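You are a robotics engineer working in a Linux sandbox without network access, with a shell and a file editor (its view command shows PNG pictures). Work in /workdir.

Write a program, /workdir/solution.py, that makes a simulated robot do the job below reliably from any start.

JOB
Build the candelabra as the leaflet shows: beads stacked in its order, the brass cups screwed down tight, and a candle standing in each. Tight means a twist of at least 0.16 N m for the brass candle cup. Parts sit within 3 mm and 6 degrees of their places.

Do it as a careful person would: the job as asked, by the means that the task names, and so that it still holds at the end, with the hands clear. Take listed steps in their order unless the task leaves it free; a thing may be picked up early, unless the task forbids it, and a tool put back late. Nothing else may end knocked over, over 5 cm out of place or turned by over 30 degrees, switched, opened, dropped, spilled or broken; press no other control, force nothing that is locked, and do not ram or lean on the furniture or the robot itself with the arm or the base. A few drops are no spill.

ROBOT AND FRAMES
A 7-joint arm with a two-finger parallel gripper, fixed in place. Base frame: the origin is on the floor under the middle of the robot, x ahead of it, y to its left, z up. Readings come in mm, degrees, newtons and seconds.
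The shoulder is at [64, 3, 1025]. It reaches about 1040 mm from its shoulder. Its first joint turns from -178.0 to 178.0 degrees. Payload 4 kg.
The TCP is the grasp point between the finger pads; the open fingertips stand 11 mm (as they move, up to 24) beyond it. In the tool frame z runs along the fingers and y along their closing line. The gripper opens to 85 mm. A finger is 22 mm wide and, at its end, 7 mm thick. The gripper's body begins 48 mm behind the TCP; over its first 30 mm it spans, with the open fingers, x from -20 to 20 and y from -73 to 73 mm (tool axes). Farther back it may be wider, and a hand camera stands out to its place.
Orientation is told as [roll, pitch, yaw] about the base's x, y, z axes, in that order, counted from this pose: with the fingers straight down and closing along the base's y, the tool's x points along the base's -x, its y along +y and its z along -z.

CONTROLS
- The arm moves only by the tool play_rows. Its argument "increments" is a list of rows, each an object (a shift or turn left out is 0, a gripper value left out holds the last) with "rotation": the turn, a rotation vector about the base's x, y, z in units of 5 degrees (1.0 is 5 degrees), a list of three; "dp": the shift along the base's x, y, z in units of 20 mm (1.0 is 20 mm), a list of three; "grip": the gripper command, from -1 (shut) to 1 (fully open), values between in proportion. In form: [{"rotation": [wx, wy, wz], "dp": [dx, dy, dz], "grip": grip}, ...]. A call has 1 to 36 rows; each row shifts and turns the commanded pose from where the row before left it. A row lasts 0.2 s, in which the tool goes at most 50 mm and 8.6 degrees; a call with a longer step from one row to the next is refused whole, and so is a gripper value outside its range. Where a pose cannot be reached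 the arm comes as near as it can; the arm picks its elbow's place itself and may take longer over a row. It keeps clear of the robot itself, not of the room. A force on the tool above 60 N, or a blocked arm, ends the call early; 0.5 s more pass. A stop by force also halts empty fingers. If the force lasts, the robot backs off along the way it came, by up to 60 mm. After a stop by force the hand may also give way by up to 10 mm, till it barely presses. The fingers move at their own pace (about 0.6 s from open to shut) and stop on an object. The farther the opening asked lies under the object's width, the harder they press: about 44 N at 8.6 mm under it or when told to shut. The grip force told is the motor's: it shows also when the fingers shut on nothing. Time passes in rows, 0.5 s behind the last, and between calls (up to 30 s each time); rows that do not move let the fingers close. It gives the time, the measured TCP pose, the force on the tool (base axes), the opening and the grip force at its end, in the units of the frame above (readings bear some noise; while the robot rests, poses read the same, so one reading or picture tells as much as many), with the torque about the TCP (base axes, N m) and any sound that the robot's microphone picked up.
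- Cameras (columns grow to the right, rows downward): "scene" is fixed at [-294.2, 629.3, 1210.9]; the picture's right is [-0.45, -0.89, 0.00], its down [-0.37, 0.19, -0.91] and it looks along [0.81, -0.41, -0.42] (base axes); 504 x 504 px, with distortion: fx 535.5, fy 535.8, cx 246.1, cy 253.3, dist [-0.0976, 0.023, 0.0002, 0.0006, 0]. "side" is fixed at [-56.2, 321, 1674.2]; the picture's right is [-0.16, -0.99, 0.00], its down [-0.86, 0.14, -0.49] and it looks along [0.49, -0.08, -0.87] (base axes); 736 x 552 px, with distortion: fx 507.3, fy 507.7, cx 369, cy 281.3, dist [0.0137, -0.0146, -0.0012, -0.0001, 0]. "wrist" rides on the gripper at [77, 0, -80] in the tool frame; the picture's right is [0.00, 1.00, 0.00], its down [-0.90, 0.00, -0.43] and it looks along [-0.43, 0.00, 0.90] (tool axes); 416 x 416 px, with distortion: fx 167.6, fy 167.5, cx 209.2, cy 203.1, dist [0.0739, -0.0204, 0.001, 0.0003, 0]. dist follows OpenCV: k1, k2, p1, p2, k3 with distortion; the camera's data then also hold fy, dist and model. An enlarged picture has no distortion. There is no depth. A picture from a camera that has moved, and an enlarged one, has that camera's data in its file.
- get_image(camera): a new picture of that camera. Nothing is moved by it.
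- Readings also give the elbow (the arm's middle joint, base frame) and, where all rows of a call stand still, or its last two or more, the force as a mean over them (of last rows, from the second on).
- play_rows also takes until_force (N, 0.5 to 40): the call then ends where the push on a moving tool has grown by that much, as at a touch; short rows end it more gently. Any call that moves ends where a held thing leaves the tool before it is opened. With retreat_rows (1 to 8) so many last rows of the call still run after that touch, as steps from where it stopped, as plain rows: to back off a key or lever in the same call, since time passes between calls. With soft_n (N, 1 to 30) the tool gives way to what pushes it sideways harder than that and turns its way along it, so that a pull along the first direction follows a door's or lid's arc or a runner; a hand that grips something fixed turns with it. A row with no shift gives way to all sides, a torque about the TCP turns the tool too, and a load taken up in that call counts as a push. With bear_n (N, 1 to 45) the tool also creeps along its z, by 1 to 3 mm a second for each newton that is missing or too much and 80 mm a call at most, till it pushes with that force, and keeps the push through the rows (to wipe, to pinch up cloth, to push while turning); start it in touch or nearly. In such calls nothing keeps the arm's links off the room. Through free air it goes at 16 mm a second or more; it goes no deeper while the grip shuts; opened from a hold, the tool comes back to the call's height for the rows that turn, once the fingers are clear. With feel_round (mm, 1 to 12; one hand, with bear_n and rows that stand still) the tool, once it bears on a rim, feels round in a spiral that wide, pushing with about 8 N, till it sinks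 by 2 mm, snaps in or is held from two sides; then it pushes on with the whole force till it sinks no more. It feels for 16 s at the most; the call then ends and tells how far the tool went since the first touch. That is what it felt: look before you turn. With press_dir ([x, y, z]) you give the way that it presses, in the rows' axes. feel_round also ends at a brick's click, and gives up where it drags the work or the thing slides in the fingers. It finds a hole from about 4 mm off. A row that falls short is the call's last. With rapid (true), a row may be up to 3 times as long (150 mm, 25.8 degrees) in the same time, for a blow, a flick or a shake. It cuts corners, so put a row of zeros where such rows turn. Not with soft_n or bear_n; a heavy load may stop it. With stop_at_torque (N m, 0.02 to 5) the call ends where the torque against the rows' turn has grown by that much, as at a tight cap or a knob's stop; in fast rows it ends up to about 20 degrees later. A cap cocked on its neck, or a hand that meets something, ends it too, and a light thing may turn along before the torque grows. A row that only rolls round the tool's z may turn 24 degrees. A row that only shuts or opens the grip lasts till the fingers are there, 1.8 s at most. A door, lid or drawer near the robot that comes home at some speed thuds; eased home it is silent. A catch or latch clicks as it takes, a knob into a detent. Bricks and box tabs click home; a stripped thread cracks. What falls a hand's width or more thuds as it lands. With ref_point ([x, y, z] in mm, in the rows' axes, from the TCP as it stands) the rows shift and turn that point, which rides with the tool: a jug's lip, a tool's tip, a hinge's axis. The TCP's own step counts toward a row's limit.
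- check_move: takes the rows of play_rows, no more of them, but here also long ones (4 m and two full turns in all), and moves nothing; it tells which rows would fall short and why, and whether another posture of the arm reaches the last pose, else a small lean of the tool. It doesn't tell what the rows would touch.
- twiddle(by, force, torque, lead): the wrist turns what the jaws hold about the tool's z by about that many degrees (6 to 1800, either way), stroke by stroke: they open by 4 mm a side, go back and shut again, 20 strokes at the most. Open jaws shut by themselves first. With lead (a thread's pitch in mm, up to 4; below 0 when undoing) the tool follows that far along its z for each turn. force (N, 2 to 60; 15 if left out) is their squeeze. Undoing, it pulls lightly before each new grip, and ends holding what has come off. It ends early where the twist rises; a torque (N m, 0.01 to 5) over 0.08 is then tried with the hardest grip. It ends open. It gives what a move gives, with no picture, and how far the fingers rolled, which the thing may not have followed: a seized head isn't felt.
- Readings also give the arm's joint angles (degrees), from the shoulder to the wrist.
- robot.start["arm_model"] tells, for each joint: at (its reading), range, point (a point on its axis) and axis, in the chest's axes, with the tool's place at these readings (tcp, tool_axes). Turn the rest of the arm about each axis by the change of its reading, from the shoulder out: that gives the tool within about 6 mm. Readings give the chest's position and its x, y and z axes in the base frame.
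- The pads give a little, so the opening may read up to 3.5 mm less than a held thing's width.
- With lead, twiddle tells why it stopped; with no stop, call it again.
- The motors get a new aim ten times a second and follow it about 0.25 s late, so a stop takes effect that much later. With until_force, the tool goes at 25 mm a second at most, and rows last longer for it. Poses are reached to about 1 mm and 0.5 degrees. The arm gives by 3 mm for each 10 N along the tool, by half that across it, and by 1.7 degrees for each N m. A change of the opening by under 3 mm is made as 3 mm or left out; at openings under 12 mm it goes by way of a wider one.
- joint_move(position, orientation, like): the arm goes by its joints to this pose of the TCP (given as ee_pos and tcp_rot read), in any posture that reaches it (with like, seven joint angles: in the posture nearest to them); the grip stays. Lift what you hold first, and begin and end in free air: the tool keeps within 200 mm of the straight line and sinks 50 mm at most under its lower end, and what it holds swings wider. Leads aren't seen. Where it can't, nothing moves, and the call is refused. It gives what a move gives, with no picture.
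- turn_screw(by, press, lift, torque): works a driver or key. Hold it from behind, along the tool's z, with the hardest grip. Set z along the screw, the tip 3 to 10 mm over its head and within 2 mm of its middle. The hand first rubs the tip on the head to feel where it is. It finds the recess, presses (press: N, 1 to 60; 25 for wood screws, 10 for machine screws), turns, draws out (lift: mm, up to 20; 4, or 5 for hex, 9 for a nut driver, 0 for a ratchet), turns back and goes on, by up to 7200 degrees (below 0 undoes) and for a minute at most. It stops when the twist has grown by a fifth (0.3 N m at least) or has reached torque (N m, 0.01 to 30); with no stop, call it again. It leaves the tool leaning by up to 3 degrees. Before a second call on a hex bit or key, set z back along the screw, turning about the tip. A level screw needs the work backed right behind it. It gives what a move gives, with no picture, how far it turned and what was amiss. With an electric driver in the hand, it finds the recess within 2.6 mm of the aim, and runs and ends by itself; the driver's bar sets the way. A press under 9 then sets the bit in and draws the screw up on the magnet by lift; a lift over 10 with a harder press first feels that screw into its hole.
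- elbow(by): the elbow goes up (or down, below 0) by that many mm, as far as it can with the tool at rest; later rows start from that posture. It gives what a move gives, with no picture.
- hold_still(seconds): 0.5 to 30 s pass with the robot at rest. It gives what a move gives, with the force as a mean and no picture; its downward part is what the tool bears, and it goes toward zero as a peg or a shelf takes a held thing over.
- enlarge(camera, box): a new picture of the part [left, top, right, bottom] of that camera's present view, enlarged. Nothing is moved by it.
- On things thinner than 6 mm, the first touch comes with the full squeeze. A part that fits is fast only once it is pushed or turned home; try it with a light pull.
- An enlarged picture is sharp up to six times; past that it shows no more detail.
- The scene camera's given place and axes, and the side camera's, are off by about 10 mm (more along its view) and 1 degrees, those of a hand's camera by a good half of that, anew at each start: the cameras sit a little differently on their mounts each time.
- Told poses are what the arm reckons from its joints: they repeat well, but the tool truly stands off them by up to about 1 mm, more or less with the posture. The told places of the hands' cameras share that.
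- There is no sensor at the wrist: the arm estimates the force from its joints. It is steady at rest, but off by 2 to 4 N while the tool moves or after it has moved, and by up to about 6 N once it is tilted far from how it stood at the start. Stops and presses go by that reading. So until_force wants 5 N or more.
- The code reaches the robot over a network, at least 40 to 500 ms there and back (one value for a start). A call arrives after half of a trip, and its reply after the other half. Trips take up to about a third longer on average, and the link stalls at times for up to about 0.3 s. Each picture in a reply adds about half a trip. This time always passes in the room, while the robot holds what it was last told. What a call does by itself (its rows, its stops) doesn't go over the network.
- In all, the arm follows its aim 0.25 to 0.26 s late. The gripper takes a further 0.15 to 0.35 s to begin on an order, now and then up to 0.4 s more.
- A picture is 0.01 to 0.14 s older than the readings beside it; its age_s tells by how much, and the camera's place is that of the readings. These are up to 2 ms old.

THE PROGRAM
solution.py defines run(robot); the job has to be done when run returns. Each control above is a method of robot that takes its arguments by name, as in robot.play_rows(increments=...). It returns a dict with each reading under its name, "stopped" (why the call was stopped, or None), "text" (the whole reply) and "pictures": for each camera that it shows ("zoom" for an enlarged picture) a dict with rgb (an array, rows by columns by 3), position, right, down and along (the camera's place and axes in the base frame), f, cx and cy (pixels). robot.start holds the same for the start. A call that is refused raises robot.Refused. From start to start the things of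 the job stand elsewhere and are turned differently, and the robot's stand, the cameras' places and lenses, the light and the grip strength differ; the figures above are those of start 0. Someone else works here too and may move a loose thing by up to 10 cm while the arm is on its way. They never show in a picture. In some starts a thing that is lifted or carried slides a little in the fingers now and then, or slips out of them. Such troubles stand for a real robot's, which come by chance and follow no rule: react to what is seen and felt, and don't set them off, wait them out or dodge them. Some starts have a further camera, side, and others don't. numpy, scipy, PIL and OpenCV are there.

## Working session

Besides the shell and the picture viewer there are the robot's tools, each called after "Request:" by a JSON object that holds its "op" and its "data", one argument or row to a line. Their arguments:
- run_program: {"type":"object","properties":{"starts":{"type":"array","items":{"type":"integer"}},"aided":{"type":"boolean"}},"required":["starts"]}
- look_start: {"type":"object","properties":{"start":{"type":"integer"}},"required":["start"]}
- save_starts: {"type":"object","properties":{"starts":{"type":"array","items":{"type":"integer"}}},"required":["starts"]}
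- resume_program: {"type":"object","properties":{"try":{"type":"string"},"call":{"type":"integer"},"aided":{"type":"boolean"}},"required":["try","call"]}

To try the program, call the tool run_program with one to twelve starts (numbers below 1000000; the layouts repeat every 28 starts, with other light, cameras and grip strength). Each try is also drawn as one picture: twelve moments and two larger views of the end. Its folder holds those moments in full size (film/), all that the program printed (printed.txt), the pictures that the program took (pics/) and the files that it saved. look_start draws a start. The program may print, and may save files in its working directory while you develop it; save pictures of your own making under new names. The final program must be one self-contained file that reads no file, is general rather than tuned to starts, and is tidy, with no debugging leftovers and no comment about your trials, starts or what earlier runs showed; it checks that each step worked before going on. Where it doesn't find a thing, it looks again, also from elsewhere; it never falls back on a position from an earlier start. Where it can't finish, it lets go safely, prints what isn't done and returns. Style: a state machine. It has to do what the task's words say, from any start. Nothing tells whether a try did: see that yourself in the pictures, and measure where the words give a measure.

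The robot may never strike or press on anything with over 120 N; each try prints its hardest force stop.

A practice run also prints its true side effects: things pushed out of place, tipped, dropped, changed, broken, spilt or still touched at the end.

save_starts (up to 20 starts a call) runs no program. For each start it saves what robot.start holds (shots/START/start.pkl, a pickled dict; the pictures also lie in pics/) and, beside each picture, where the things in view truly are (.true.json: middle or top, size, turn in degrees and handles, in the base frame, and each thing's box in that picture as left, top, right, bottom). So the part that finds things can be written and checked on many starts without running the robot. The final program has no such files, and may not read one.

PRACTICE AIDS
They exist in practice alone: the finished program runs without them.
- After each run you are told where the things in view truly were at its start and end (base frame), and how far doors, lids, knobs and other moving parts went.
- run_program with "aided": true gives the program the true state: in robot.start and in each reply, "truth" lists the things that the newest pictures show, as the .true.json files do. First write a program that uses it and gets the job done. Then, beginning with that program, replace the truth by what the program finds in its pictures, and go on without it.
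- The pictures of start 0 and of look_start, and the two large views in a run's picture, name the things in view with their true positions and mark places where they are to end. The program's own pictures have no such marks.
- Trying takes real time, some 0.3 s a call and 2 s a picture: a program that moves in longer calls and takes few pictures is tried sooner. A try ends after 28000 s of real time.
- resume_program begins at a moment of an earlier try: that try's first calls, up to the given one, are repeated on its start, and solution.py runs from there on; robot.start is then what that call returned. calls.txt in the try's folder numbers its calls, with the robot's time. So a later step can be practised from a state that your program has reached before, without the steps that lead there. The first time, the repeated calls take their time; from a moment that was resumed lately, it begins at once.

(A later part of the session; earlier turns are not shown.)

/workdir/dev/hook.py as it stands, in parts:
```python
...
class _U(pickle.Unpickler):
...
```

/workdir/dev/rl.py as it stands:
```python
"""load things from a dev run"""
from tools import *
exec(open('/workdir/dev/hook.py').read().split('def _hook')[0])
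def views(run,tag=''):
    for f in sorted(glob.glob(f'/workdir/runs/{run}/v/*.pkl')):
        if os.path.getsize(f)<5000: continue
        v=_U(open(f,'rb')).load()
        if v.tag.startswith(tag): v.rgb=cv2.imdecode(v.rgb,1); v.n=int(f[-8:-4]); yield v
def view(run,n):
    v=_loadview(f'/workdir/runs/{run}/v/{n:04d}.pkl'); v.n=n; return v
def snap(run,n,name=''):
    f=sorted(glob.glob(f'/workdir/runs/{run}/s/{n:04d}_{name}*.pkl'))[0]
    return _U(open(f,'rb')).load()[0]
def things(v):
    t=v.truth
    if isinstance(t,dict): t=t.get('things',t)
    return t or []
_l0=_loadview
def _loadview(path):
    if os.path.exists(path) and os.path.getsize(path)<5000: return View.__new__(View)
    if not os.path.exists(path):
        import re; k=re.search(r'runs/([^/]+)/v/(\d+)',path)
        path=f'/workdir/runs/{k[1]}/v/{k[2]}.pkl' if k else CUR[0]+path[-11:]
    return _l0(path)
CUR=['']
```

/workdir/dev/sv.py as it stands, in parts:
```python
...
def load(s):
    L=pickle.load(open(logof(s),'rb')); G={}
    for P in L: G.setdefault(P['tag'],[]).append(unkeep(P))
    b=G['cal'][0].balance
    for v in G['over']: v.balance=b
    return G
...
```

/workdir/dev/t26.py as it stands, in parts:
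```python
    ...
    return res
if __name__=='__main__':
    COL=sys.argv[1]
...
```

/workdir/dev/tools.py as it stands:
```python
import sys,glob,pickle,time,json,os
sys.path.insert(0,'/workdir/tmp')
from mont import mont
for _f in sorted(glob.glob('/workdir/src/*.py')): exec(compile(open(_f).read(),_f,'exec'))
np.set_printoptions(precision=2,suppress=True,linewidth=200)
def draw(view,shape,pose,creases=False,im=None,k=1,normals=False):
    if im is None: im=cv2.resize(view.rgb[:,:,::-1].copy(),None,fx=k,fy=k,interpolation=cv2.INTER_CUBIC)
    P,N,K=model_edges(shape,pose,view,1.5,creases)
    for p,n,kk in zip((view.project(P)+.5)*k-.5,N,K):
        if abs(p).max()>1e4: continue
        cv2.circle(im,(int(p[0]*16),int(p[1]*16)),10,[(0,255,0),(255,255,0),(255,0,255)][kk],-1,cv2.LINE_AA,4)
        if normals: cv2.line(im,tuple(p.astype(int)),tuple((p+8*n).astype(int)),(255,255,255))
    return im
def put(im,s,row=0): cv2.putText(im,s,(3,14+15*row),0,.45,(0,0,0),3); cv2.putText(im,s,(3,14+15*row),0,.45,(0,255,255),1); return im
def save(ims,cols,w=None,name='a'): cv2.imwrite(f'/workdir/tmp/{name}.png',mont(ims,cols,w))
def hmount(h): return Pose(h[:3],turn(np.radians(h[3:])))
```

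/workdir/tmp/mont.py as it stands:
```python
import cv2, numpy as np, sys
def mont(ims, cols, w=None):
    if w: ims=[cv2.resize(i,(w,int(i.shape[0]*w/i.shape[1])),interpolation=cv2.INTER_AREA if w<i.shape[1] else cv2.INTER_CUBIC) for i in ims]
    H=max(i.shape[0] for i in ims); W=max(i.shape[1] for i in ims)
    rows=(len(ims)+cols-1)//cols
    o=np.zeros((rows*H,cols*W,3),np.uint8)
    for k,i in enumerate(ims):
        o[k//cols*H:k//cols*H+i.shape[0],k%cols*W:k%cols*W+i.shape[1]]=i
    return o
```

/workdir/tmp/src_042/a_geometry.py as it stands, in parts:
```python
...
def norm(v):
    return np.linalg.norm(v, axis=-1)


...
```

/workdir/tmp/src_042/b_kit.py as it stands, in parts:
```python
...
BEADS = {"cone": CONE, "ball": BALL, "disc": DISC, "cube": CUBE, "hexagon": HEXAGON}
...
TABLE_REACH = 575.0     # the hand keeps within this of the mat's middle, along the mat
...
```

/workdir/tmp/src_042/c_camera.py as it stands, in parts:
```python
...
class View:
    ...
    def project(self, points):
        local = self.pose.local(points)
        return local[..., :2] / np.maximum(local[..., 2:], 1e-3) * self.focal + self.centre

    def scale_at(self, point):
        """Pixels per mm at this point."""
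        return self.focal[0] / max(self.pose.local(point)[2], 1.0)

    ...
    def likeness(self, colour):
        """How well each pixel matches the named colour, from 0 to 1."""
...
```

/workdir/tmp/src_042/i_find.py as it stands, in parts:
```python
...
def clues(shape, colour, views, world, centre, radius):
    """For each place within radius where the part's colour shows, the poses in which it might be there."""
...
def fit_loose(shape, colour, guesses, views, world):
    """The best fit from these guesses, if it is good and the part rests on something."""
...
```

Request:
{"op": "run_program", "data": {
  "starts": [179,207,235,196,200,203,210,211,215,220],
  "aided": true
}}

```text
start 179: the program ran to its end; ended at 143 s after 83 calls; force stops 0; side effects: none; picture: runs/043_start179/film.png
truly, at the start (base frame, mm): candelabra base middle [572.0, 347.0, 827.0], turned 149.0 degrees; teal cone bead middle [666.0, 65.0, 761.0], turned 48.0 degrees; yellow ball bead middle [678.0, 136.0, 763.0], turned -50.0 degrees; red disc bead middle [115.0, 467.0, 757.0], turned -123.0 degrees; purple hexagon bead middle [421.0, 309.0, 759.0], turned 38.0 degrees; pink ball bead middle [373.0, 512.0, 763.0], turned -56.0 degrees; green cube bead middle [797.0, 187.0, 762.0], turned -169.0 degrees; orange disc bead middle [242.0, 642.0, 757.0], turned 99.0 degrees; blue ball bead middle [472.0, 562.0, 763.0], turned 8.0 degrees; red cone bead middle [387.0, 159.0, 759.0], turned -169.0 degrees; yellow cube bead middle [111.0, 576.0, 758.0], turned 43.0 degrees; blue disc bead middle [653.0, -19.0, 757.0], turned 160.0 degrees; white hexagon bead middle [249.0, 286.0, 755.0], turned -140.0 degrees; candle middle [437.0, 240.0, 805.0],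 turned -45.0 degrees; candle middle [476.0, 202.0, 805.0], turned -45.0 degrees; candle middle [515.0, 163.0, 805.0], turned -45.0 degrees
truly, at the end (base frame, mm): candelabra base middle [572.0, 347.0, 827.0], turned 149.0 degrees; teal cone bead middle [666.0, 65.0, 761.0], turned 48.0 degrees; yellow ball bead middle [678.0, 136.0, 763.0], turned -50.0 degrees; red disc bead middle [115.0, 467.0, 757.0], turned -123.0 degrees; purple hexagon bead middle [421.0, 309.0, 759.0], turned 38.0 degrees; pink ball bead middle [373.0, 512.0, 763.0], turned -56.0 degrees; green cube bead middle [797.0, 187.0, 762.0], turned -169.0 degrees; orange disc bead middle [242.0, 642.0, 757.0], turned 99.0 degrees; blue ball bead middle [472.0, 562.0, 763.0], turned 8.0 degrees; red cone bead middle [387.0, 159.0, 759.0], turned -169.0 degrees; yellow cube bead middle [111.0, 576.0, 758.0], turned 43.0 degrees; blue disc bead middle [653.0, -19.0, 757.0], turned 160.0 degrees; white hexagon bead middle [249.0, 286.0, 755.0], turned -140.0 degrees; candle middle [437.0, 240.0, 805.0], turned -45.0 degrees; candle middle [476.0, 202.0, 805.0], turned -45.0 degrees; candle middle [515.0, 163.0, 805.0], turned -45.0 degrees
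true [249. 286. 755.] survey None 0.0 parts 17
close 0 True [248.99 285.96 754.99] 0.529192205683647
close 1 False [248.99 285.96 754.99] 0.529192205683647
close 2 False [248.99 285.96 754.99] 0.529192205683647
The candelabra is built.
t 142.1 calls 83 cpu 37

start 207: the program ran to its end; ended at 148 s after 86 calls; force stops 0; side effects: none; picture: runs/043_start207/film.png
truly, at the start (base frame, mm): candelabra base middle [572.0, 347.0, 827.0], turned 149.0 degrees; teal cone bead middle [666.0, 65.0, 761.0], turned 48.0 degrees; yellow ball bead middle [678.0, 136.0, 763.0], turned -50.0 degrees; red disc bead middle [115.0, 467.0, 757.0], turned -123.0 degrees; purple hexagon bead middle [421.0, 309.0, 759.0], turned 38.0 degrees; pink ball bead middle [373.0, 512.0, 763.0], turned -56.0 degrees; green cube bead middle [797.0, 187.0, 762.0], turned -169.0 degrees; orange disc bead middle [242.0, 642.0, 757.0], turned 99.0 degrees; blue ball bead middle [472.0, 562.0, 763.0], turned 8.0 degrees; red cone bead middle [387.0, 159.0, 759.0], turned -169.0 degrees; yellow cube bead middle [111.0, 576.0, 758.0], turned 43.0 degrees; blue disc bead middle [653.0, -19.0, 757.0], turned 160.0 degrees; white hexagon bead middle [249.0, 286.0, 755.0], turned -140.0 degrees; candle middle [437.0, 240.0, 805.0], turned -45.0 degrees; candle middle [476.0, 202.0, 805.0], turned -45.0 degrees; candle middle [515.0, 163.0, 805.0], turned -45.0 degrees
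truly, at the end (base frame, mm): candelabra base middle [572.0, 347.0, 827.0], turned 149.0 degrees; teal cone bead middle [666.0, 65.0, 761.0], turned 48.0 degrees; yellow ball bead middle [678.0, 136.0, 763.0], turned -50.0 degrees; red disc bead middle [115.0, 467.0, 757.0], turned -123.0 degrees; purple hexagon bead middle [421.0, 309.0, 759.0], turned 38.0 degrees; pink ball bead middle [373.0, 512.0, 763.0], turned -56.0 degrees; green cube bead middle [797.0, 187.0, 762.0], turned -169.0 degrees; orange disc bead middle [242.0, 642.0, 757.0], turned 99.0 degrees; blue ball bead middle [472.0, 562.0, 763.0], turned 8.0 degrees; red cone bead middle [387.0, 159.0, 759.0], turned -169.0 degrees; yellow cube bead middle [111.0, 576.0, 758.0], turned 43.0 degrees; blue disc bead middle [653.0, -19.0, 757.0], turned 160.0 degrees; white hexagon bead middle [249.0, 286.0, 755.0], turned -140.0 degrees; candle middle [437.0, 240.0, 805.0], turned -45.0 degrees; candle middle [476.0, 202.0, 805.0], turned -45.0 degrees; candle middle [515.0, 163.0, 805.0], turned -45.0 degrees
true [249. 286. 755.] survey [248.47 284.59 751.97] 0.5435408837157656 parts 18
close 0 True [249.04 285.96 754.85] 0.6946437104421999
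close 1 True [248.57 286.05 755.36] 0.7325058885498573
close 2 True [248.89 285.77 755.06] 0.7593504966370611
The candelabra is built.
t 147.9 calls 86 cpu 37

start 235: the program ran to its end; ended at 138 s after 83 calls; force stops 0; side effects: none; picture: runs/043_start235/film.png
truly, at the start (base frame, mm): candelabra base middle [572.0, 347.0, 827.0], turned 149.0 degrees; teal cone bead middle [666.0, 65.0, 761.0], turned 48.0 degrees; yellow ball bead middle [678.0, 136.0, 763.0], turned -50.0 degrees; red disc bead middle [115.0, 467.0, 757.0], turned -123.0 degrees; purple hexagon bead middle [421.0, 309.0, 759.0], turned 38.0 degrees; pink ball bead middle [373.0, 512.0, 763.0], turned -56.0 degrees; green cube bead middle [797.0, 187.0, 762.0], turned -169.0 degrees; orange disc bead middle [242.0, 642.0, 757.0], turned 99.0 degrees; blue ball bead middle [472.0, 562.0, 763.0], turned 8.0 degrees; red cone bead middle [387.0, 159.0, 759.0], turned -169.0 degrees; yellow cube bead middle [111.0, 576.0, 758.0], turned 43.0 degrees; blue disc bead middle [653.0, -19.0, 757.0], turned 160.0 degrees; white hexagon bead middle [249.0, 286.0, 755.0], turned -140.0 degrees; candle middle [437.0, 240.0, 805.0], turned -45.0 degrees; candle middle [476.0, 202.0, 805.0], turned -45.0 degrees; candle middle [515.0, 163.0, 805.0], turned -45.0 degrees
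truly, at the end (base frame, mm): candelabra base middle [572.0, 347.0, 827.0], turned 149.0 degrees; teal cone bead middle [666.0, 65.0, 761.0], turned 48.0 degrees; yellow ball bead middle [678.0, 136.0, 763.0], turned -50.0 degrees; red disc bead middle [115.0, 467.0, 757.0], turned -123.0 degrees; purple hexagon bead middle [421.0, 309.0, 759.0], turned 38.0 degrees; pink ball bead middle [373.0, 512.0, 763.0], turned -56.0 degrees; green cube bead middle [797.0, 187.0, 762.0], turned -169.0 degrees; orange disc bead middle [242.0, 642.0, 757.0], turned 99.0 degrees; blue ball bead middle [472.0, 562.0, 763.0], turned 8.0 degrees; red cone bead middle [387.0, 159.0, 759.0], turned -169.0 degrees; yellow cube bead middle [111.0, 576.0, 758.0], turned 43.0 degrees; blue disc bead middle [653.0, -19.0, 757.0], turned 160.0 degrees; white hexagon bead middle [249.0, 286.0, 755.0], turned -140.0 degrees; candle middle [437.0, 240.0, 805.0], turned -45.0 degrees; candle middle [476.0, 202.0, 805.0], turned -45.0 degrees; candle middle [515.0, 163.0, 805.0], turned -45.0 degrees
true [249. 286. 755.] survey [248.57 285.8  755.94] 0.640824289160317 parts 18
close 0 True [248.52 285.77 754.86] 0.7986306915248255
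close 1 True [248.58 285.93 755.1 ] 0.8713964409775434
close 2 True [248.71 285.94 755.12] 0.888905807027151
The candelabra is built.
t 137.3 calls 83 cpu 35

start 196: the program ran to its end; ended at 162 s after 87 calls; force stops 0; side effects: none; picture: runs/043_start196/film.png
truly, at the start (base frame, mm): candelabra base middle [589.0, 308.0, 827.0], turned -44.0 degrees; teal cone bead middle [831.0, -5.0, 761.0], turned 44.0 degrees; yellow ball bead middle [711.0, 127.0, 763.0], turned -119.0 degrees; red disc bead middle [331.0, 238.0, 757.0], turned 126.0 degrees; purple hexagon bead middle [466.0, 203.0, 759.0], turned 43.0 degrees; pink ball bead middle [448.0, 107.0, 763.0], turned 27.0 degrees; green cube bead middle [623.0, -89.0, 758.0], turned -35.0 degrees; orange disc bead middle [483.0, 517.0, 757.0], turned 65.0 degrees; blue ball bead middle [548.0, 248.0, 763.0], turned -45.0 degrees; red cone bead middle [757.0, 21.0, 761.0], turned -162.0 degrees; yellow cube bead middle [423.0, 553.0, 762.0], turned 94.0 degrees; blue disc bead middle [732.0, 289.0, 757.0], turned 176.0 degrees; white hexagon bead middle [193.0, 497.0, 755.0], turned 150.0 degrees; candle middle [516.0, 156.0, 805.0], turned -44.0 degrees; candle middle [555.0, 117.0, 805.0], turned -44.0 degrees; candle middle [594.0, 79.0, 805.0], turned -44.0 degrees
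truly, at the end (base frame, mm): candelabra base middle [589.0, 308.0, 827.0], turned -44.0 degrees; teal cone bead middle [831.0, -5.0, 761.0], turned 44.0 degrees; yellow ball bead middle [711.0, 127.0, 763.0], turned -119.0 degrees; red disc bead middle [331.0, 238.0, 757.0], turned 126.0 degrees; purple hexagon bead middle [466.0, 203.0, 759.0], turned 43.0 degrees; pink ball bead middle [448.0, 107.0, 763.0], turned 27.0 degrees; green cube bead middle [623.0, -89.0, 758.0], turned -35.0 degrees; orange disc bead middle [483.0, 517.0, 757.0], turned 65.0 degrees; blue ball bead middle [548.0, 248.0, 763.0], turned -45.0 degrees; red cone bead middle [757.0, 21.0, 761.0], turned -162.0 degrees; yellow cube bead middle [423.0, 553.0, 762.0], turned 94.0 degrees; blue disc bead middle [732.0, 289.0, 757.0], turned 176.0 degrees; white hexagon bead middle [193.0, 497.0, 755.0], turned 150.0 degrees; candle middle [516.0, 156.0, 805.0], turned -44.0 degrees; candle middle [555.0, 117.0, 805.0], turned -44.0 degrees; candle middle [594.0, 79.0, 805.0], turned -44.0 degrees
true [193. 497. 755.] survey [193.47 498.11 754.71] 0.8583328330397607 parts 18
close 0 True [194.11 497.43 754.87] 0.874506561594887
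close 1 True [194.06 497.27 755.1 ] 0.836033887523621
close 2 True [193.91 497.55 754.74] 0.8303660204885558
The candelabra is built.
t 160.5 calls 87 cpu 36

start 200: the program ran to its end; ended at 146 s after 84 calls; force stops 0; side effects: none; picture: runs/043_start200/film.png
truly, at the start (base frame, mm): candelabra base middle [565.0, 429.0, 827.0], turned 154.0 degrees; teal cone bead middle [380.0, 237.0, 761.0], turned -95.0 degrees; yellow ball bead middle [610.0, 175.0, 763.0], turned 19.0 degrees; red disc bead middle [178.0, 361.0, 753.0], turned -69.0 degrees; purple hexagon bead middle [561.0, 225.0, 759.0], turned -144.0 degrees; pink ball bead middle [228.0, 573.0, 763.0], turned 66.0 degrees; green cube bead middle [787.0, 197.0, 762.0], turned 109.0 degrees; orange disc bead middle [454.0, 318.0, 757.0], turned -159.0 degrees; blue ball bead middle [491.0, 266.0, 763.0], turned -43.0 degrees; red cone bead middle [849.0, 118.0, 761.0], turned 16.0 degrees; yellow cube bead middle [273.0, 505.0, 762.0], turned 94.0 degrees; blue disc bead middle [531.0, 74.0, 757.0], turned 36.0 degrees; white hexagon bead middle [232.0, 302.0, 755.0], turned 7.0 degrees; candle middle [472.0, 205.0, 805.0], turned -45.0 degrees; candle middle [511.0, 166.0, 805.0], turned -45.0 degrees; candle middle [550.0, 127.0, 805.0], turned -45.0 degrees
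truly, at the end (base frame, mm): candelabra base middle [565.0, 429.0, 827.0], turned 154.0 degrees; teal cone bead middle [380.0, 237.0, 761.0], turned -95.0 degrees; yellow ball bead middle [610.0, 175.0, 763.0], turned 19.0 degrees; red disc bead middle [178.0, 361.0, 753.0], turned -69.0 degrees; purple hexagon bead middle [561.0, 225.0, 759.0], turned -144.0 degrees; pink ball bead middle [228.0, 573.0, 763.0], turned 66.0 degrees; green cube bead middle [787.0, 197.0, 762.0], turned 109.0 degrees; orange disc bead middle [454.0, 318.0, 757.0], turned -159.0 degrees; blue ball bead middle [491.0, 266.0, 763.0], turned -43.0 degrees; red cone bead middle [849.0, 118.0, 761.0], turned 16.0 degrees; yellow cube bead middle [273.0, 505.0, 762.0], turned 94.0 degrees; blue disc bead middle [531.0, 74.0, 757.0], turned 36.0 degrees; white hexagon bead middle [232.0, 302.0, 755.0], turned 7.0 degrees; candle middle [472.0, 205.0, 805.0], turned -45.0 degrees; candle middle [511.0, 166.0, 805.0], turned -45.0 degrees; candle middle [550.0, 127.0, 805.0], turned -45.0 degrees
true [232. 302. 755.] survey [231.45 300.62 754.98] 0.7489225937871482 parts 18
close 0 True [231.81 301.22 754.64] 0.8071271108286431
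close 1 True [232.05 301.21 754.3 ] 0.8746296213662306
close 2 True [232.02 301.27 754.9 ] 0.8762583350255652
The candelabra is built.
t 145.5 calls 84 cpu 39

start 203: the program ran to its end; ended at 162 s after 88 calls; force stops 0; side effects: none; picture: runs/043_start203/film.png
truly, at the start (base frame, mm): candelabra base middle [651.0, -32.0, 827.0], turned -90.0 degrees; teal cone bead middle [545.0, -140.0, 761.0], turned -175.0 degrees; yellow ball bead middle [730.0, -228.0, 763.0], turned 18.0 degrees; red disc bead middle [581.0, 189.0, 757.0], turned -50.0 degrees; purple hexagon bead middle [645.0, -390.0, 759.0], turned 71.0 degrees; pink ball bead middle [744.0, -29.0, 763.0], turned -91.0 degrees; green cube bead middle [432.0, -428.0, 762.0], turned -14.0 degrees; orange disc bead middle [658.0, 267.0, 757.0], turned 86.0 degrees; blue ball bead middle [653.0, 183.0, 763.0], turned -155.0 degrees; red cone bead middle [526.0, -374.0, 761.0], turned 100.0 degrees; yellow cube bead middle [567.0, 97.0, 762.0], turned 158.0 degrees; blue disc bead middle [469.0, -298.0, 757.0], turned 107.0 degrees; white hexagon bead middle [633.0, 381.0, 755.0], turned -73.0 degrees; candle middle [491.0, -87.0, 805.0], turned -90.0 degrees; candle middle [491.0, -142.0, 805.0], turned -90.0 degrees; candle middle [491.0, -197.0, 805.0], turned -90.0 degrees
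truly, at the end (base frame, mm): candelabra base middle [651.0, -32.0, 827.0], turned -90.0 degrees; teal cone bead middle [545.0, -140.0, 761.0], turned -175.0 degrees; yellow ball bead middle [730.0, -228.0, 763.0], turned 18.0 degrees; red disc bead middle [581.0, 189.0, 757.0], turned -50.0 degrees; purple hexagon bead middle [645.0, -390.0, 759.0], turned 71.0 degrees; pink ball bead middle [744.0, -29.0, 763.0], turned -91.0 degrees; green cube bead middle [432.0, -428.0, 762.0], turned -14.0 degrees; orange disc bead middle [658.0, 267.0, 757.0], turned 86.0 degrees; blue ball bead middle [653.0, 183.0, 763.0], turned -155.0 degrees; red cone bead middle [526.0, -374.0, 761.0], turned 100.0 degrees; yellow cube bead middle [567.0, 97.0, 762.0], turned 158.0 degrees; blue disc bead middle [469.0, -298.0, 757.0], turned 107.0 degrees; white hexagon bead middle [633.0, 381.0, 755.0], turned -73.0 degrees; candle middle [491.0, -87.0, 805.0], turned -90.0 degrees; candle middle [491.0, -142.0, 805.0], turned -90.0 degrees; candle middle [491.0, -197.0, 805.0], turned -90.0 degrees
true [633. 381. 755.] survey [633.29 382.35 755.33] 0.9259998760153825 parts 18
close 0 True [633.67 381.29 753.99] 0.8333819538327106
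close 1 True [633.57 381.02 753.94] 0.8588894214118504
close 2 True [633.52 381.13 753.52] 0.8918256605507264
The candelabra is built.
t 161.1 calls 88 cpu 35

start 210: the program ran to its end; ended at 150 s after 84 calls; force stops 0; side effects: none; picture: runs/043_start210/film.png
truly, at the start (base frame, mm): candelabra base middle [617.0, 357.0, 827.0], turned -45.0 degrees; teal cone bead middle [531.0, 306.0, 761.0], turned 125.0 degrees; yellow ball bead middle [813.0, 55.0, 763.0], turned 5.0 degrees; red disc bead middle [455.0, 214.0, 757.0], turned -63.0 degrees; purple hexagon bead middle [751.0, -98.0, 755.0], turned 129.0 degrees; pink ball bead middle [342.0, 428.0, 763.0], turned -75.0 degrees; green cube bead middle [752.0, 102.0, 762.0], turned 138.0 degrees; orange disc bead middle [486.0, 367.0, 757.0], turned -80.0 degrees; blue ball bead middle [442.0, 605.0, 763.0], turned 51.0 degrees; red cone bead middle [624.0, 39.0, 761.0], turned -150.0 degrees; yellow cube bead middle [267.0, 386.0, 762.0], turned 145.0 degrees; blue disc bead middle [754.0, 344.0, 757.0], turned -148.0 degrees; white hexagon bead middle [225.0, 545.0, 756.0], turned 70.0 degrees; candle middle [543.0, 205.0, 805.0], turned -45.0 degrees; candle middle [582.0, 166.0, 805.0], turned -45.0 degrees; candle middle [621.0, 127.0, 805.0], turned -45.0 degrees
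truly, at the end (base frame, mm): candelabra base middle [617.0, 357.0, 827.0], turned -45.0 degrees; teal cone bead middle [531.0, 306.0, 761.0], turned 125.0 degrees; yellow ball bead middle [813.0, 55.0, 763.0], turned 5.0 degrees; red disc bead middle [455.0, 214.0, 757.0], turned -63.0 degrees; purple hexagon bead middle [751.0, -98.0, 755.0], turned 129.0 degrees; pink ball bead middle [342.0, 428.0, 763.0], turned -75.0 degrees; green cube bead middle [752.0, 102.0, 762.0], turned 138.0 degrees; orange disc bead middle [486.0, 367.0, 757.0], turned -80.0 degrees; blue ball bead middle [442.0, 605.0, 763.0], turned 51.0 degrees; red cone bead middle [624.0, 39.0, 761.0], turned -150.0 degrees; yellow cube bead middle [267.0, 386.0, 762.0], turned 145.0 degrees; blue disc bead middle [754.0, 344.0, 757.0], turned -148.0 degrees; white hexagon bead middle [225.0, 545.0, 756.0], turned 70.0 degrees; candle middle [543.0, 205.0, 805.0], turned -45.0 degrees; candle middle [582.0, 166.0, 805.0], turned -45.0 degrees; candle middle [621.0, 127.0, 805.0], turned -45.0 degrees
true [225. 545. 756.] survey [225.32 544.04 756.26] 0.8722979118051238 parts 18
close 0 True [225.69 544.65 756.2 ] 0.871148121691015
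close 1 True [225.68 544.6  756.26] 0.9231209626328444
close 2 True [225.73 544.71 755.86] 0.9640575767304146
The candelabra is built.
t 149.3 calls 84 cpu 36

start 211: the program ran to its end; ended at 123 s after 83 calls; force stops 0; side effects: none; picture: runs/043_start211/film.png
truly, at the start (base frame, mm): candelabra base middle [653.0, 322.0, 827.0], turned -45.0 degrees; teal cone bead middle [981.0, 62.0, 757.0], turned 138.0 degrees; yellow ball bead middle [899.0, 13.0, 763.0], turned 26.0 degrees; red disc bead middle [412.0, 409.0, 757.0], turned 3.0 degrees; purple hexagon bead middle [491.0, 173.0, 759.0], turned 164.0 degrees; pink ball bead middle [383.0, 308.0, 763.0], turned -104.0 degrees; green cube bead middle [793.0, 313.0, 762.0], turned 23.0 degrees; orange disc bead middle [485.0, 366.0, 757.0], turned -167.0 degrees; blue ball bead middle [324.0, 282.0, 756.0], turned 112.0 degrees; red cone bead middle [530.0, 75.0, 757.0], turned 171.0 degrees; yellow cube bead middle [598.0, 257.0, 762.0], turned 51.0 degrees; blue disc bead middle [810.0, 148.0, 757.0], turned 64.0 degrees; white hexagon bead middle [189.0, 420.0, 755.0], turned -44.0 degrees; candle middle [578.0, 170.0, 805.0], turned -45.0 degrees; candle middle [617.0, 131.0, 805.0], turned -45.0 degrees; candle middle [656.0, 92.0, 805.0], turned -45.0 degrees
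truly, at the end (base frame, mm): candelabra base middle [653.0, 322.0, 827.0], turned -45.0 degrees; teal cone bead middle [981.0, 62.0, 757.0], turned 138.0 degrees; yellow ball bead middle [899.0, 13.0, 763.0], turned 26.0 degrees; red disc bead middle [412.0, 409.0, 757.0], turned 3.0 degrees; purple hexagon bead middle [491.0, 173.0, 759.0], turned 164.0 degrees; pink ball bead middle [383.0, 308.0, 763.0], turned -104.0 degrees; green cube bead middle [793.0, 313.0, 762.0], turned 23.0 degrees; orange disc bead middle [485.0, 366.0, 757.0], turned -167.0 degrees; blue ball bead middle [324.0, 282.0, 756.0], turned 112.0 degrees; red cone bead middle [530.0, 75.0, 757.0], turned 171.0 degrees; yellow cube bead middle [598.0, 257.0, 762.0], turned 51.0 degrees; blue disc bead middle [810.0, 148.0, 757.0], turned 64.0 degrees; white hexagon bead middle [189.0, 420.0, 755.0], turned -44.0 degrees; candle middle [578.0, 170.0, 805.0], turned -45.0 degrees; candle middle [617.0, 131.0, 805.0], turned -45.0 degrees; candle middle [656.0, 92.0, 805.0], turned -45.0 degrees
true [189. 420. 755.] survey [188.03 420.83 755.35] 0.5908947218165177 parts 18
close 0 True [189.38 420.77 754.71] 0.8443923556964281
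close 1 True [188.97 420.65 754.28] 0.8498506821779853
close 2 True [189.35 420.75 755.11] 0.838197297265591
The candelabra is built.
t 123.2 calls 83 cpu 35

start 215: the program ran to its end; ended at 251 s after 142 calls; force stops 0; side effects: none; picture: runs/043_start215/film.png
truly, at the start (base frame, mm): candelabra base middle [539.0, 589.0, 825.0], turned 129.0 degrees; teal cone bead middle [757.0, 303.0, 761.0], turned 20.0 degrees; yellow ball bead middle [786.0, 194.0, 763.0], turned 22.0 degrees; red disc bead middle [196.0, 449.0, 757.0], turned -7.0 degrees; purple hexagon bead middle [694.0, 194.0, 759.0], turned 6.0 degrees; pink ball bead middle [344.0, 505.0, 763.0], turned 8.0 degrees; green cube bead middle [660.0, 286.0, 762.0], turned -57.0 degrees; orange disc bead middle [247.0, 643.0, 757.0], turned -62.0 degrees; blue ball bead middle [308.0, 407.0, 763.0], turned 5.0 degrees; red cone bead middle [707.0, 78.0, 761.0], turned 96.0 degrees; yellow cube bead middle [113.0, 480.0, 755.0], turned 140.0 degrees; blue disc bead middle [457.0, 438.0, 757.0], turned -138.0 degrees; white hexagon bead middle [269.0, 346.0, 756.0], turned -59.0 degrees; candle middle [472.0, 276.0, 805.0], turned -45.0 degrees; candle middle [511.0, 237.0, 805.0], turned -45.0 degrees; candle middle [550.0, 198.0, 805.0], turned -45.0 degrees
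truly, at the end (base frame, mm): candelabra base middle [512.0, 563.0, 827.0], turned 131.0 degrees; teal cone bead middle [757.0, 303.0, 761.0], turned 20.0 degrees; yellow ball bead middle [786.0, 194.0, 763.0], turned 22.0 degrees; red disc bead middle [196.0, 449.0, 757.0], turned -7.0 degrees; purple hexagon bead middle [694.0, 194.0, 759.0], turned 6.0 degrees; pink ball bead middle [344.0, 505.0, 763.0], turned 8.0 degrees; green cube bead middle [660.0, 286.0, 762.0], turned -57.0 degrees; orange disc bead middle [247.0, 643.0, 757.0], turned -62.0 degrees; blue ball bead middle [308.0, 407.0, 763.0], turned 5.0 degrees; red cone bead middle [707.0, 78.0, 761.0], turned 96.0 degrees; yellow cube bead middle [113.0, 480.0, 755.0], turned 140.0 degrees; blue disc bead middle [457.0, 438.0, 757.0], turned -138.0 degrees; white hexagon bead middle [269.0, 346.0, 756.0], turned -59.0 degrees; candle middle [472.0, 276.0, 805.0], turned -45.0 degrees; candle middle [511.0, 237.0, 805.0], turned -45.0 degrees; candle middle [550.0, 198.0, 805.0], turned -45.0 degrees
true [269. 346. 756.] survey [266.76 343.12 750.66] 0.6319114320192062 parts 18
close 0 True [268.23 345.64 755.68] 0.9144181974769432
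close 1 True [268.3  345.68 756.07] 0.9796966644536437
close 2 True [268.14 345.59 755.71] 0.8244118739941442
The candelabra is built.
t 250.6 calls 142 cpu 64

start 220: the program ran to its end; ended at 149 s after 88 calls; force stops 0; side effects: none; picture: runs/043_start220/film.png
truly, at the start (base frame, mm): candelabra base middle [606.0, 249.0, 827.0], turned -43.0 degrees; teal cone bead middle [795.0, -89.0, 761.0], turned -74.0 degrees; yellow ball bead middle [872.0, -36.0, 763.0], turned -150.0 degrees; red disc bead middle [265.0, 204.0, 752.0], turned -8.0 degrees; purple hexagon bead middle [817.0, 34.0, 759.0], turned 135.0 degrees; pink ball bead middle [427.0, 347.0, 763.0], turned 84.0 degrees; green cube bead middle [855.0, 113.0, 762.0], turned -63.0 degrees; orange disc bead middle [331.0, 530.0, 757.0], turned -115.0 degrees; blue ball bead middle [601.0, 378.0, 763.0], turned 162.0 degrees; red cone bead middle [678.0, -142.0, 761.0], turned 148.0 degrees; yellow cube bead middle [214.0, 410.0, 762.0], turned 14.0 degrees; blue disc bead middle [691.0, 36.0, 757.0], turned 37.0 degrees; white hexagon bead middle [197.0, 288.0, 758.0], turned 130.0 degrees; candle middle [538.0, 94.0, 805.0], turned -43.0 degrees; candle middle [578.0, 57.0, 805.0], turned -43.0 degrees; candle middle [618.0, 19.0, 805.0], turned -43.0 degrees
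truly, at the end (base frame, mm): candelabra base middle [606.0, 249.0, 827.0], turned -43.0 degrees; teal cone bead middle [795.0, -89.0, 761.0], turned -74.0 degrees; yellow ball bead middle [872.0, -36.0, 763.0], turned -150.0 degrees; red disc bead middle [265.0, 204.0, 752.0], turned -8.0 degrees; purple hexagon bead middle [817.0, 34.0, 759.0], turned 135.0 degrees; pink ball bead middle [427.0, 347.0, 763.0], turned 84.0 degrees; green cube bead middle [855.0, 113.0, 762.0], turned -63.0 degrees; orange disc bead middle [331.0, 530.0, 757.0], turned -115.0 degrees; blue ball bead middle [601.0, 378.0, 763.0], turned 162.0 degrees; red cone bead middle [678.0, -142.0, 761.0], turned 148.0 degrees; yellow cube bead middle [214.0, 410.0, 762.0], turned 14.0 degrees; blue disc bead middle [691.0, 36.0, 757.0], turned 37.0 degrees; white hexagon bead middle [197.0, 288.0, 758.0], turned 130.0 degrees; candle middle [538.0, 94.0, 805.0], turned -43.0 degrees; candle middle [578.0, 57.0, 805.0], turned -43.0 degrees; candle middle [618.0, 19.0, 805.0], turned -43.0 degrees
true [197. 288. 758.] survey [196.16 288.06 754.26] 0.9083300024593021 parts 18
close 0 True [197.26 288.81 757.15] 0.885505802288237
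close 1 True [197.26 288.92 757.08] 0.8483333348380911
close 2 True [197.31 288.66 756.99] 0.9251673845432627
The candelabra is built.
t 148.0 calls 88 cpu 32
```

```bash
cd /workdir/dev; cat > t60.py <<'E'
from rl import *
from rl import _U,_loadview
import sys
def sets(run):
    CUR[0]=f'/workdir/runs/{run}'
    job,S=_U(open(f'/workdir/runs/{run}/sets.pkl','rb')).load()
    out={}
    for k,v in S.items():
        if k=='true': continue
        out[k]=[]
        for p in v:
            w=_loadview(f'/workdir/runs/{run}/v/'+p[-8:]); w.pose=w.told@job.arm.mount; out[k].append(w)
    return job,S['true'],out
def crop(v,p,r=45,n=260,img=None):
    c=v.project(p); h=r*v.scale_at(p)
    M=np.array([[n/2/h,0,n/2-c[0]*n/2/h],[0,n/2/h,n/2-c[1]*n/2/h]])
    return cv2.warpAffine(v.rgb[:,:,::-1] if img is None else img,M,(n,n),flags=cv2.INTER_CUBIC)
if __name__=='__main__':
    ims=[]
    for run in sys.argv[1:]:
        job,true,S=sets(run)
        print(run,job.arm.balance)
        for k in ('close0','close1','close2'):
            for v in S[k]:
                ims.append(put(crop(v,true,n=210),run[-3:]+k))
        for k in ('close0','close1','close2'):
            for v in S[k]:
                ims.append(crop(v,true,n=210,img=cv2.cvtColor((v.likeness('white')*255).astype(np.uint8),cv2.COLOR_GRAY2BGR)))
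    save(ims,6)
E
python t60.py 043_start179 043_start207 2>&1 | tail
```

```text
043_start179 [0.94 1.   1.07]
043_start207 [0.94 1.   1.07]
```

View /workdir/tmp/a.png

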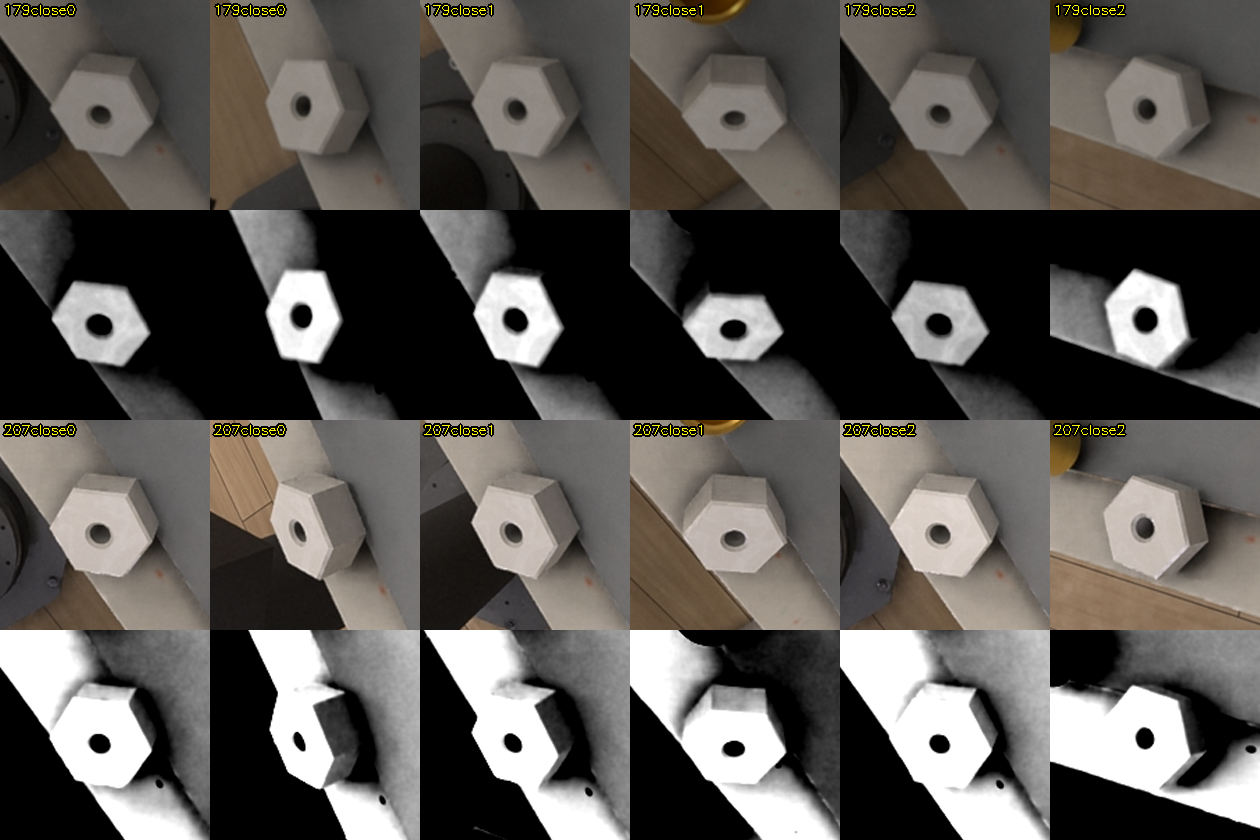

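```bash
cd /workdir/dev; cat > t61.py <<'E'
from tools import *
import re
out=[]
for d in sorted(glob.glob('/workdir/runs/0[34][0-9]_start*')):
    fs=sorted(f for f in glob.glob(d+'/pics/*_wrist.png') if not f.endswith('000_wrist.png'))[:3]
    if len(fs)<3: continue
    px=np.concatenate([cv2.imread(f)[::4,::4,::-1].reshape(-1,3) for f in fs]).astype(float)
    b=px.max(1); plain=(px.min(1)>0.72*b)&(b<250)&(b>np.percentile(b,65))
    w=np.median(px[plain],0)
    each=[np.percentile(cv2.imread(f).mean(-1)[::4,::4],93)/255 for f in fs]
    out.append((round(w.mean()/255,2),os.path.basename(d),np.round(each,2)))
seen=set()
for o in sorted(out,key=lambda o:o[0]):
    s=o[1].split('start')[1]
    if s in seen: continue
    seen.add(s); print(o[0],s,o[2],end=' | ')
E
python t61.py 2>&1 | tail; cd ..; grep -n "balance" src/*.py
```

```text
0.54 179 [0.63 0.54 0.55] | 0.67 181 [0.76 0.69 0.68] | 0.68 66 [0.76 0.65 0.72] | 0.68 101 [0.83 0.68 0.71] | 0.7 30 [0.81 0.75 0.7 ] | 0.7 141 [0.81 0.75 0.65] | 0.71 44 [0.8  0.71 0.76] | 0.71 45 [0.82 0.73 0.71] | 0.71 53 [0.86 0.72 0.74] | 0.71 115 [0.86 0.75 0.7 ] | 0.71 164 [0.78 0.77 0.74] | 0.72 100 [0.85 0.73 0.71] | 0.72 103 [0.81 0.74 0.74] | 0.72 134 [0.84 0.73 0.75] | 0.73 50 [0.76 0.78 0.77] | 0.73 55 [0.75 0.83 0.67] | 0.73 159 [0.81 0.71 0.76] | 0.73 200 [0.8  0.71 0.76] | 0.73 207 [0.95 0.76 0.72] | 0.73 211 [0.82 0.8  0.72] | 0.74 93 [0.84 0.8  0.75] | 0.74 96 [0.91 0.77 0.75] | 0.74 163 [0.92 0.76 0.75] | 0.74 180 [0.89 0.76 0.75] | 0.75 32 [0.85 0.76 0.76] | 0.75 48 [0.91 0.79 0.75] | 0.75 79 [0.9  0.76 0.76] | 0.75 80 [0.84 0.91 0.73] | 0.75 139 [0.79 0.81 0.68] | 0.75 147 [0.85 0.8  0.7 ] | 0.75 161 [0.96 0.86 0.75] | 0.75 175 [0.81 0.79 0.72] | 0.76 39 [0.85 0.75 0.78] | 0.76 40 [0.84 0.78 0.83] | 0.76 59 [0.85 0.78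 0.8 ] | 0.77 92 [0.87 0.81 0.77] | 0.77 97 [0.91 0.75 0.79] | 0.77 170 [0.83 0.79 0.82] | 0.77 172 [0.87 0.78 0.79] | 0.78 49 [0.91 0.8  0.79] | 0.78 54 [0.98 0.81 0.78] | 0.78 56 [0.83 0.89 0.79] | 0.78 61 [0.85 0.84 0.8 ] | 0.78 75 [0.94 0.81 0.78] | 0.78 122 [0.91 0.86 0.77] | 0.78 132 [0.93 0.8  0.79] | 0.78 140 [0.81 0.81 0.84] | 0.78 176 [0.85 0.84 0.79] | 0.78 210 [0.86 0.81 0.8 ] | 0.78 220 [0.93 0.84 0.79] | 0.79 70 [0.97 0.91 0.77] | 0.79 95 [0.87 0.77 0.82] | 0.79 118 [0.84 0.87 0.82] | 0.79 149 [0.95 0.78 0.81] | 0.79 151 [0.82 0.81 0.86] | 0.79 183 [0.99 0.82 0.79] | 0.79 203 [0.89 0.87 0.77] | 0.8 35 [0.84 0.86 0.69] | 0.8 41 [0.88 0.83 0.82] | 0.8 57 [0.81 0.83 0.88] | 0.8 74 [0.88 0.89 0.81] | 0.8 91 [0.92 0.94 0.8 ] | 0.8 113 [0.91 0.93 0.8 ] | 0.8 133 [0.91 0.91 0.78] | 0.8 196 [0.9  0.81 0.82] | 0.81 112 [0.85 0.88 0.85] | 0.81 126 [0.98 0.81 0.84] | 0.81 157 [0.89 0.74 0.86] | 0.81 173 [0.9  0.85 0.84] | 0.81 177 [0.99 0.85 0.81] | 0.81 215 [0.84 0.77 0.86] | 0.82 62 [0.89 0.84 0.84] | 0.82 150 [0.98 0.88 0.82] | 0.82 184 [0.94 0.88 0.84] | 0.82 235 [0.97 0.85 0.83] | 0.83 71 [1.   0.99 0.85] | 0.83 104 [0.95 0.85 0.86] | 0.83 86 [0.97 0.86 0.84] | 0.85 36 [0.93 0.88 0.9 ] | 0.85 131 [0.97 0.84 0.92] | 0.85 167 [0.99 0.99 0.87] | 0.86 130 [0.94 0.92 0.89] | 0.87 37 [0.99 0.93 0.9 ] | 0.87 152 [0.97 0.91 0.89] | 0.88 88 [0.99 0.86 0.95] | 0.89 190 [1.   0.98 0.92] | src/c_camera.py:7:    def __init__(self, picture, mount=None, balance=(1, 1, 1)):
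src/c_camera.py:20:        self.balance = np.float32(balance)
src/c_camera.py:61:        """The white-balanced, lightly smoothed picture, from 0 to about 1."""
src/c_camera.py:63:            image = self.rgb.astype(np.float32) * (self.balance / 255)
src/e_arm.py:75:        self.mount, self.balance = Pose(), np.ones(3)
src/e_arm.py:249:        view = View(picture, self.mount, self.balance)
src/f_charts.py:71:def white_balance(views):
src/k_job.py:141:        arm.balance = white_balance(overview)
src/k_job.py:143:            view.balance = np.float32(arm.balance)
```

```bash
cd /workdir/dev; cat > t62.py <<'E'
from t60 import *
import copy
def note(*a): pass
import tools
def level(job):
    px=np.concatenate([v.rgb[::4,::4].reshape(-1,3) for v in job.overview[:3]]).astype(float)
    b=px.max(1); plain=(px.min(1)>0.72*b)&(b<250)&(b>np.percentile(b,65))
    return np.median(px[plain],0)
import builtins; builtins.note=note
for run in sys.argv[2:]:
    job,true,S=sets(run); w=level(job)
    for target in eval(sys.argv[1]):
        bal=np.float32((target*255 if target else w.mean())/w)
        row=[]
        for k,vs in S.items():
            for v in vs: v.balance=bal; v._layers={}
            W=job.world
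            c,r=(W.mat.p,TABLE_REACH) if 'scan' in k else (true,115 if 'close' in k else 220)
            fits=[fit_loose(BEADS['hexagon'],'white',g,vs,W) for g in clues(BEADS['hexagon'],'white',vs,W,c,r)]
            good=[f for f in fits if f and norm(f.pose.p-true)<10]; bad=[f for f in fits if f and norm(f.pose.p-true)>30]
            g=max(good,key=lambda f:f.score,default=None); b=max(bad,key=lambda f:f.score,default=None)
            row.append(f"{k[0]}:"+(f"{g.support:.2f}/{g.score:.0f}/{norm(g.pose.p-true):.1f}" if g else '----')+(f"(x{b.support:.2f}/{b.score:.0f})" if b else ''))
        print(run[-3:],round(w.mean()/255,2),target,*row,flush=True)
E
(python t62.py "[0,0.78,0.86,0.95]" 043_start179 043_start207 043_start235 043_start196 043_start200 > ../tmp/o1.txt 2>&1 &  python t62.py "[0,0.78,0.86,0.95]" 043_start203 043_start210 043_start211 043_start215 043_start220 > ../tmp/o2.txt 2>&1; wait); tail -n 30 ../tmp/o1.txt ../tmp/o2.txt
```

```text
==> ../tmp/o1.txt <==
179 0.53 0 s:---- c:0.53/26/0.0 c:---- c:---- w:0.70/53/0.9 s:----
179 0.53 0.78 s:0.55/39/1.2 c:0.69/50/0.9 c:0.68/48/2.1 c:0.64/44/2.4 w:0.88/80/0.9 s:----
179 0.53 0.86 s:0.62/50/1.0 c:0.78/60/1.0 c:0.80/63/0.8 c:0.73/58/1.4 w:0.90/81/1.2 s:0.55/33/0.8
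179 0.53 0.95 s:0.67/57/0.7 c:0.88/71/1.0 c:0.89/73/0.9 c:0.83/67/1.5 w:0.91/80/1.3 s:0.61/41/0.8
207 0.73 0 s:0.53/51/1.4 c:0.69/67/0.2 c:0.73/65/0.6 c:0.76/70/0.3 w:0.84/82/0.6 s:0.50/41/1.9
207 0.73 0.78 s:0.59/58/1.3 c:0.76/76/0.4 c:0.78/75/0.6 c:0.82/76/0.3 w:0.87/83/0.6 s:0.56/50/0.5
207 0.73 0.86 s:0.70/68/1.3 c:0.87/86/0.5 c:0.89/88/0.7 c:0.90/85/0.2 w:0.87/84/0.5 s:0.65/57/1.8
207 0.73 0.95 s:0.77/77/0.1 c:0.92/93/0.5 c:0.89/95/0.5 c:0.93/93/0.3 w:0.87/84/0.5 s:0.76/66/0.5
235 0.82 0 s:0.67/57/1.0 c:0.80/71/0.5 c:0.87/79/0.4 c:0.89/81/0.3 w:0.97/78/0.9 s:0.58/36/1.0
235 0.82 0.78 s:0.64/53/1.0 c:0.75/66/0.5 c:0.83/76/0.5 c:0.85/76/0.3 w:0.95/78/0.9 s:0.53/32/1.0
235 0.82 0.86 s:0.72/61/1.0 c:0.84/74/0.5 c:0.90/81/0.4 c:0.91/83/0.3 w:0.98/77/0.8 s:0.63/40/1.0
235 0.82 0.95 s:0.81/67/1.0 c:0.91/77/0.5 c:0.93/84/0.4 c:0.92/86/0.3 w:0.98/77/0.8 s:0.73/48/1.0
196 0.8 0 s:0.86/75/1.2 c:0.87/85/1.2 c:0.84/84/1.1 c:0.83/83/1.1 w:0.81/80/1.0 s:1.00/93/1.2
196 0.8 0.78 s:0.84/72/1.2 c:0.85/85/1.2 c:0.81/83/1.1 c:0.81/81/1.1 w:0.79/79/1.0 s:0.99/91/1.2
196 0.8 0.86 s:0.89/83/1.2 c:0.92/87/1.2 c:0.90/87/1.1 c:0.89/85/1.1 w:0.88/84/1.0 s:1.00/98/5.5
196 0.8 0.95 s:0.90/93/1.2 c:0.94/90/1.2 c:0.94/90/1.1 c:0.94/88/1.1 w:0.94/87/1.0 s:0.99/100/1.3
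200 0.73 0 s:0.75/82/1.5 c:0.81/88/0.9 c:0.87/94/1.1 c:0.88/95/0.7 w:0.96/109/1.2 s:0.59/60/1.2
200 0.73 0.78 s:0.80/88/1.6 c:0.83/90/0.9 c:0.91/98/1.1 c:0.91/100/0.8 w:0.96/107/1.2 s:0.66/65/1.1
200 0.73 0.86 s:0.86/97/1.6 c:0.88/93/0.8 c:0.95/101/1.1 c:0.95/103/0.8 w:0.96/103/1.2 s:0.77/74/1.1
200 0.73 0.95 s:0.91/102/1.5 c:0.92/94/0.9 c:0.96/100/1.0 c:0.96/102/0.9 w:0.96/99/1.2 s:0.85/81/1.1

==> ../tmp/o2.txt <==
203 0.78 0 s:0.93/82/1.4 c:0.83/82/1.3 c:0.86/64/1.2 c:0.89/72/1.6 w:0.81/74/1.4 s:0.88/80/2.1
203 0.78 0.78 s:0.92/82/1.4 c:0.83/82/1.2 c:0.86/63/1.0 c:0.89/72/1.6 w:0.81/74/1.6 s:0.88/79/2.1
203 0.78 0.86 s:0.97/90/1.5 c:0.88/83/1.2 c:0.90/71/1.4 c:0.93/74/1.6 w:0.89/81/1.6 s:0.92/86/2.1
203 0.78 0.95 s:0.97/95/1.4 c:0.94/86/1.2 c:0.93/70/1.3 c:0.94/75/1.6 w:0.93/87/1.7 s:0.92/91/2.1
210 0.78 0 s:0.87/75/1.0 c:0.87/76/0.8 c:0.92/81/0.8 c:0.96/84/0.8 w:0.95/78/1.1 s:0.89/81/0.9
210 0.78 0.78 s:0.87/75/1.1 c:0.87/76/0.8 c:0.92/81/0.8 c:0.96/84/0.8 w:0.95/78/1.1 s:0.89/81/0.9
210 0.78 0.86 s:0.89/79/1.1 c:0.91/79/0.7 c:0.97/82/0.8 c:0.99/86/0.8 w:0.95/77/1.1 s:0.88/80/1.1
210 0.78 0.95 s:0.89/75/2.1 c:0.95/81/0.8 c:0.98/83/0.8 c:1.00/86/0.8 w:0.95/75/1.1 s:0.89/80/0.9
211 0.73 0 s:0.73/67/7.6 c:0.84/70/0.9 c:0.85/70/1.0 c:0.84/72/0.8 w:0.98/80/1.3 s:0.61/35/1.4
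211 0.73 0.78 s:0.77/71/7.5 c:0.85/70/0.9 c:0.86/70/1.0 c:0.84/72/0.8 w:0.98/78/1.3 s:0.65/38/1.2
211 0.73 0.86 s:0.86/76/7.4 c:0.89/70/0.9 c:0.89/71/0.9 c:0.87/72/0.8 w:0.98/75/1.3 s:0.78/45/0.9
211 0.73 0.95 s:0.92/81/7.5 c:0.93/72/0.9 c:0.91/73/1.1 c:0.91/72/0.8 w:0.98/71/1.3 s:0.84/50/0.9
215 0.74 0 s:0.63/45/6.5 c:0.91/88/0.9 c:0.98/99/0.8 c:0.82/81/1.0 w:0.96/82/1.5 s:0.68/48/0.7
215 0.74 0.78 s:0.70/49/6.1 c:0.93/90/0.9 c:0.98/100/0.8 c:0.87/83/1.0 w:0.96/82/1.5 s:0.73/54/0.7
215 0.74 0.86 s:0.85/64/1.1 c:0.93/92/0.9 c:0.98/99/0.8 c:0.93/86/1.0 w:0.96/80/1.5 s:0.79/63/0.7
215 0.74 0.95 s:0.88/70/1.1 c:0.93/91/0.9 c:0.98/95/0.8 c:0.96/89/1.0 w:0.96/76/1.5 s:0.83/68/0.7
220 0.78 0 s:0.91/62/3.8 c:0.89/68/1.2 c:0.85/65/1.3 c:0.93/73/1.2 w:0.94/75/1.8 s:0.90/64/1.4
220 0.78 0.78 s:0.91/62/3.8 c:0.89/68/1.2 c:0.85/65/1.3 c:0.93/73/1.3 w:0.93/75/1.8 s:0.90/64/1.4
220 0.78 0.86 s:0.97/72/1.4 c:0.95/73/1.2 c:0.90/73/1.3 c:0.96/78/1.2 w:0.97/75/1.9 s:0.96/69/1.3
220 0.78 0.95 s:0.97/78/1.3 c:0.95/78/1.2 c:0.95/76/1.3 c:0.96/82/1.2 w:0.97/75/1.9 s:0.95/74/1.1
```

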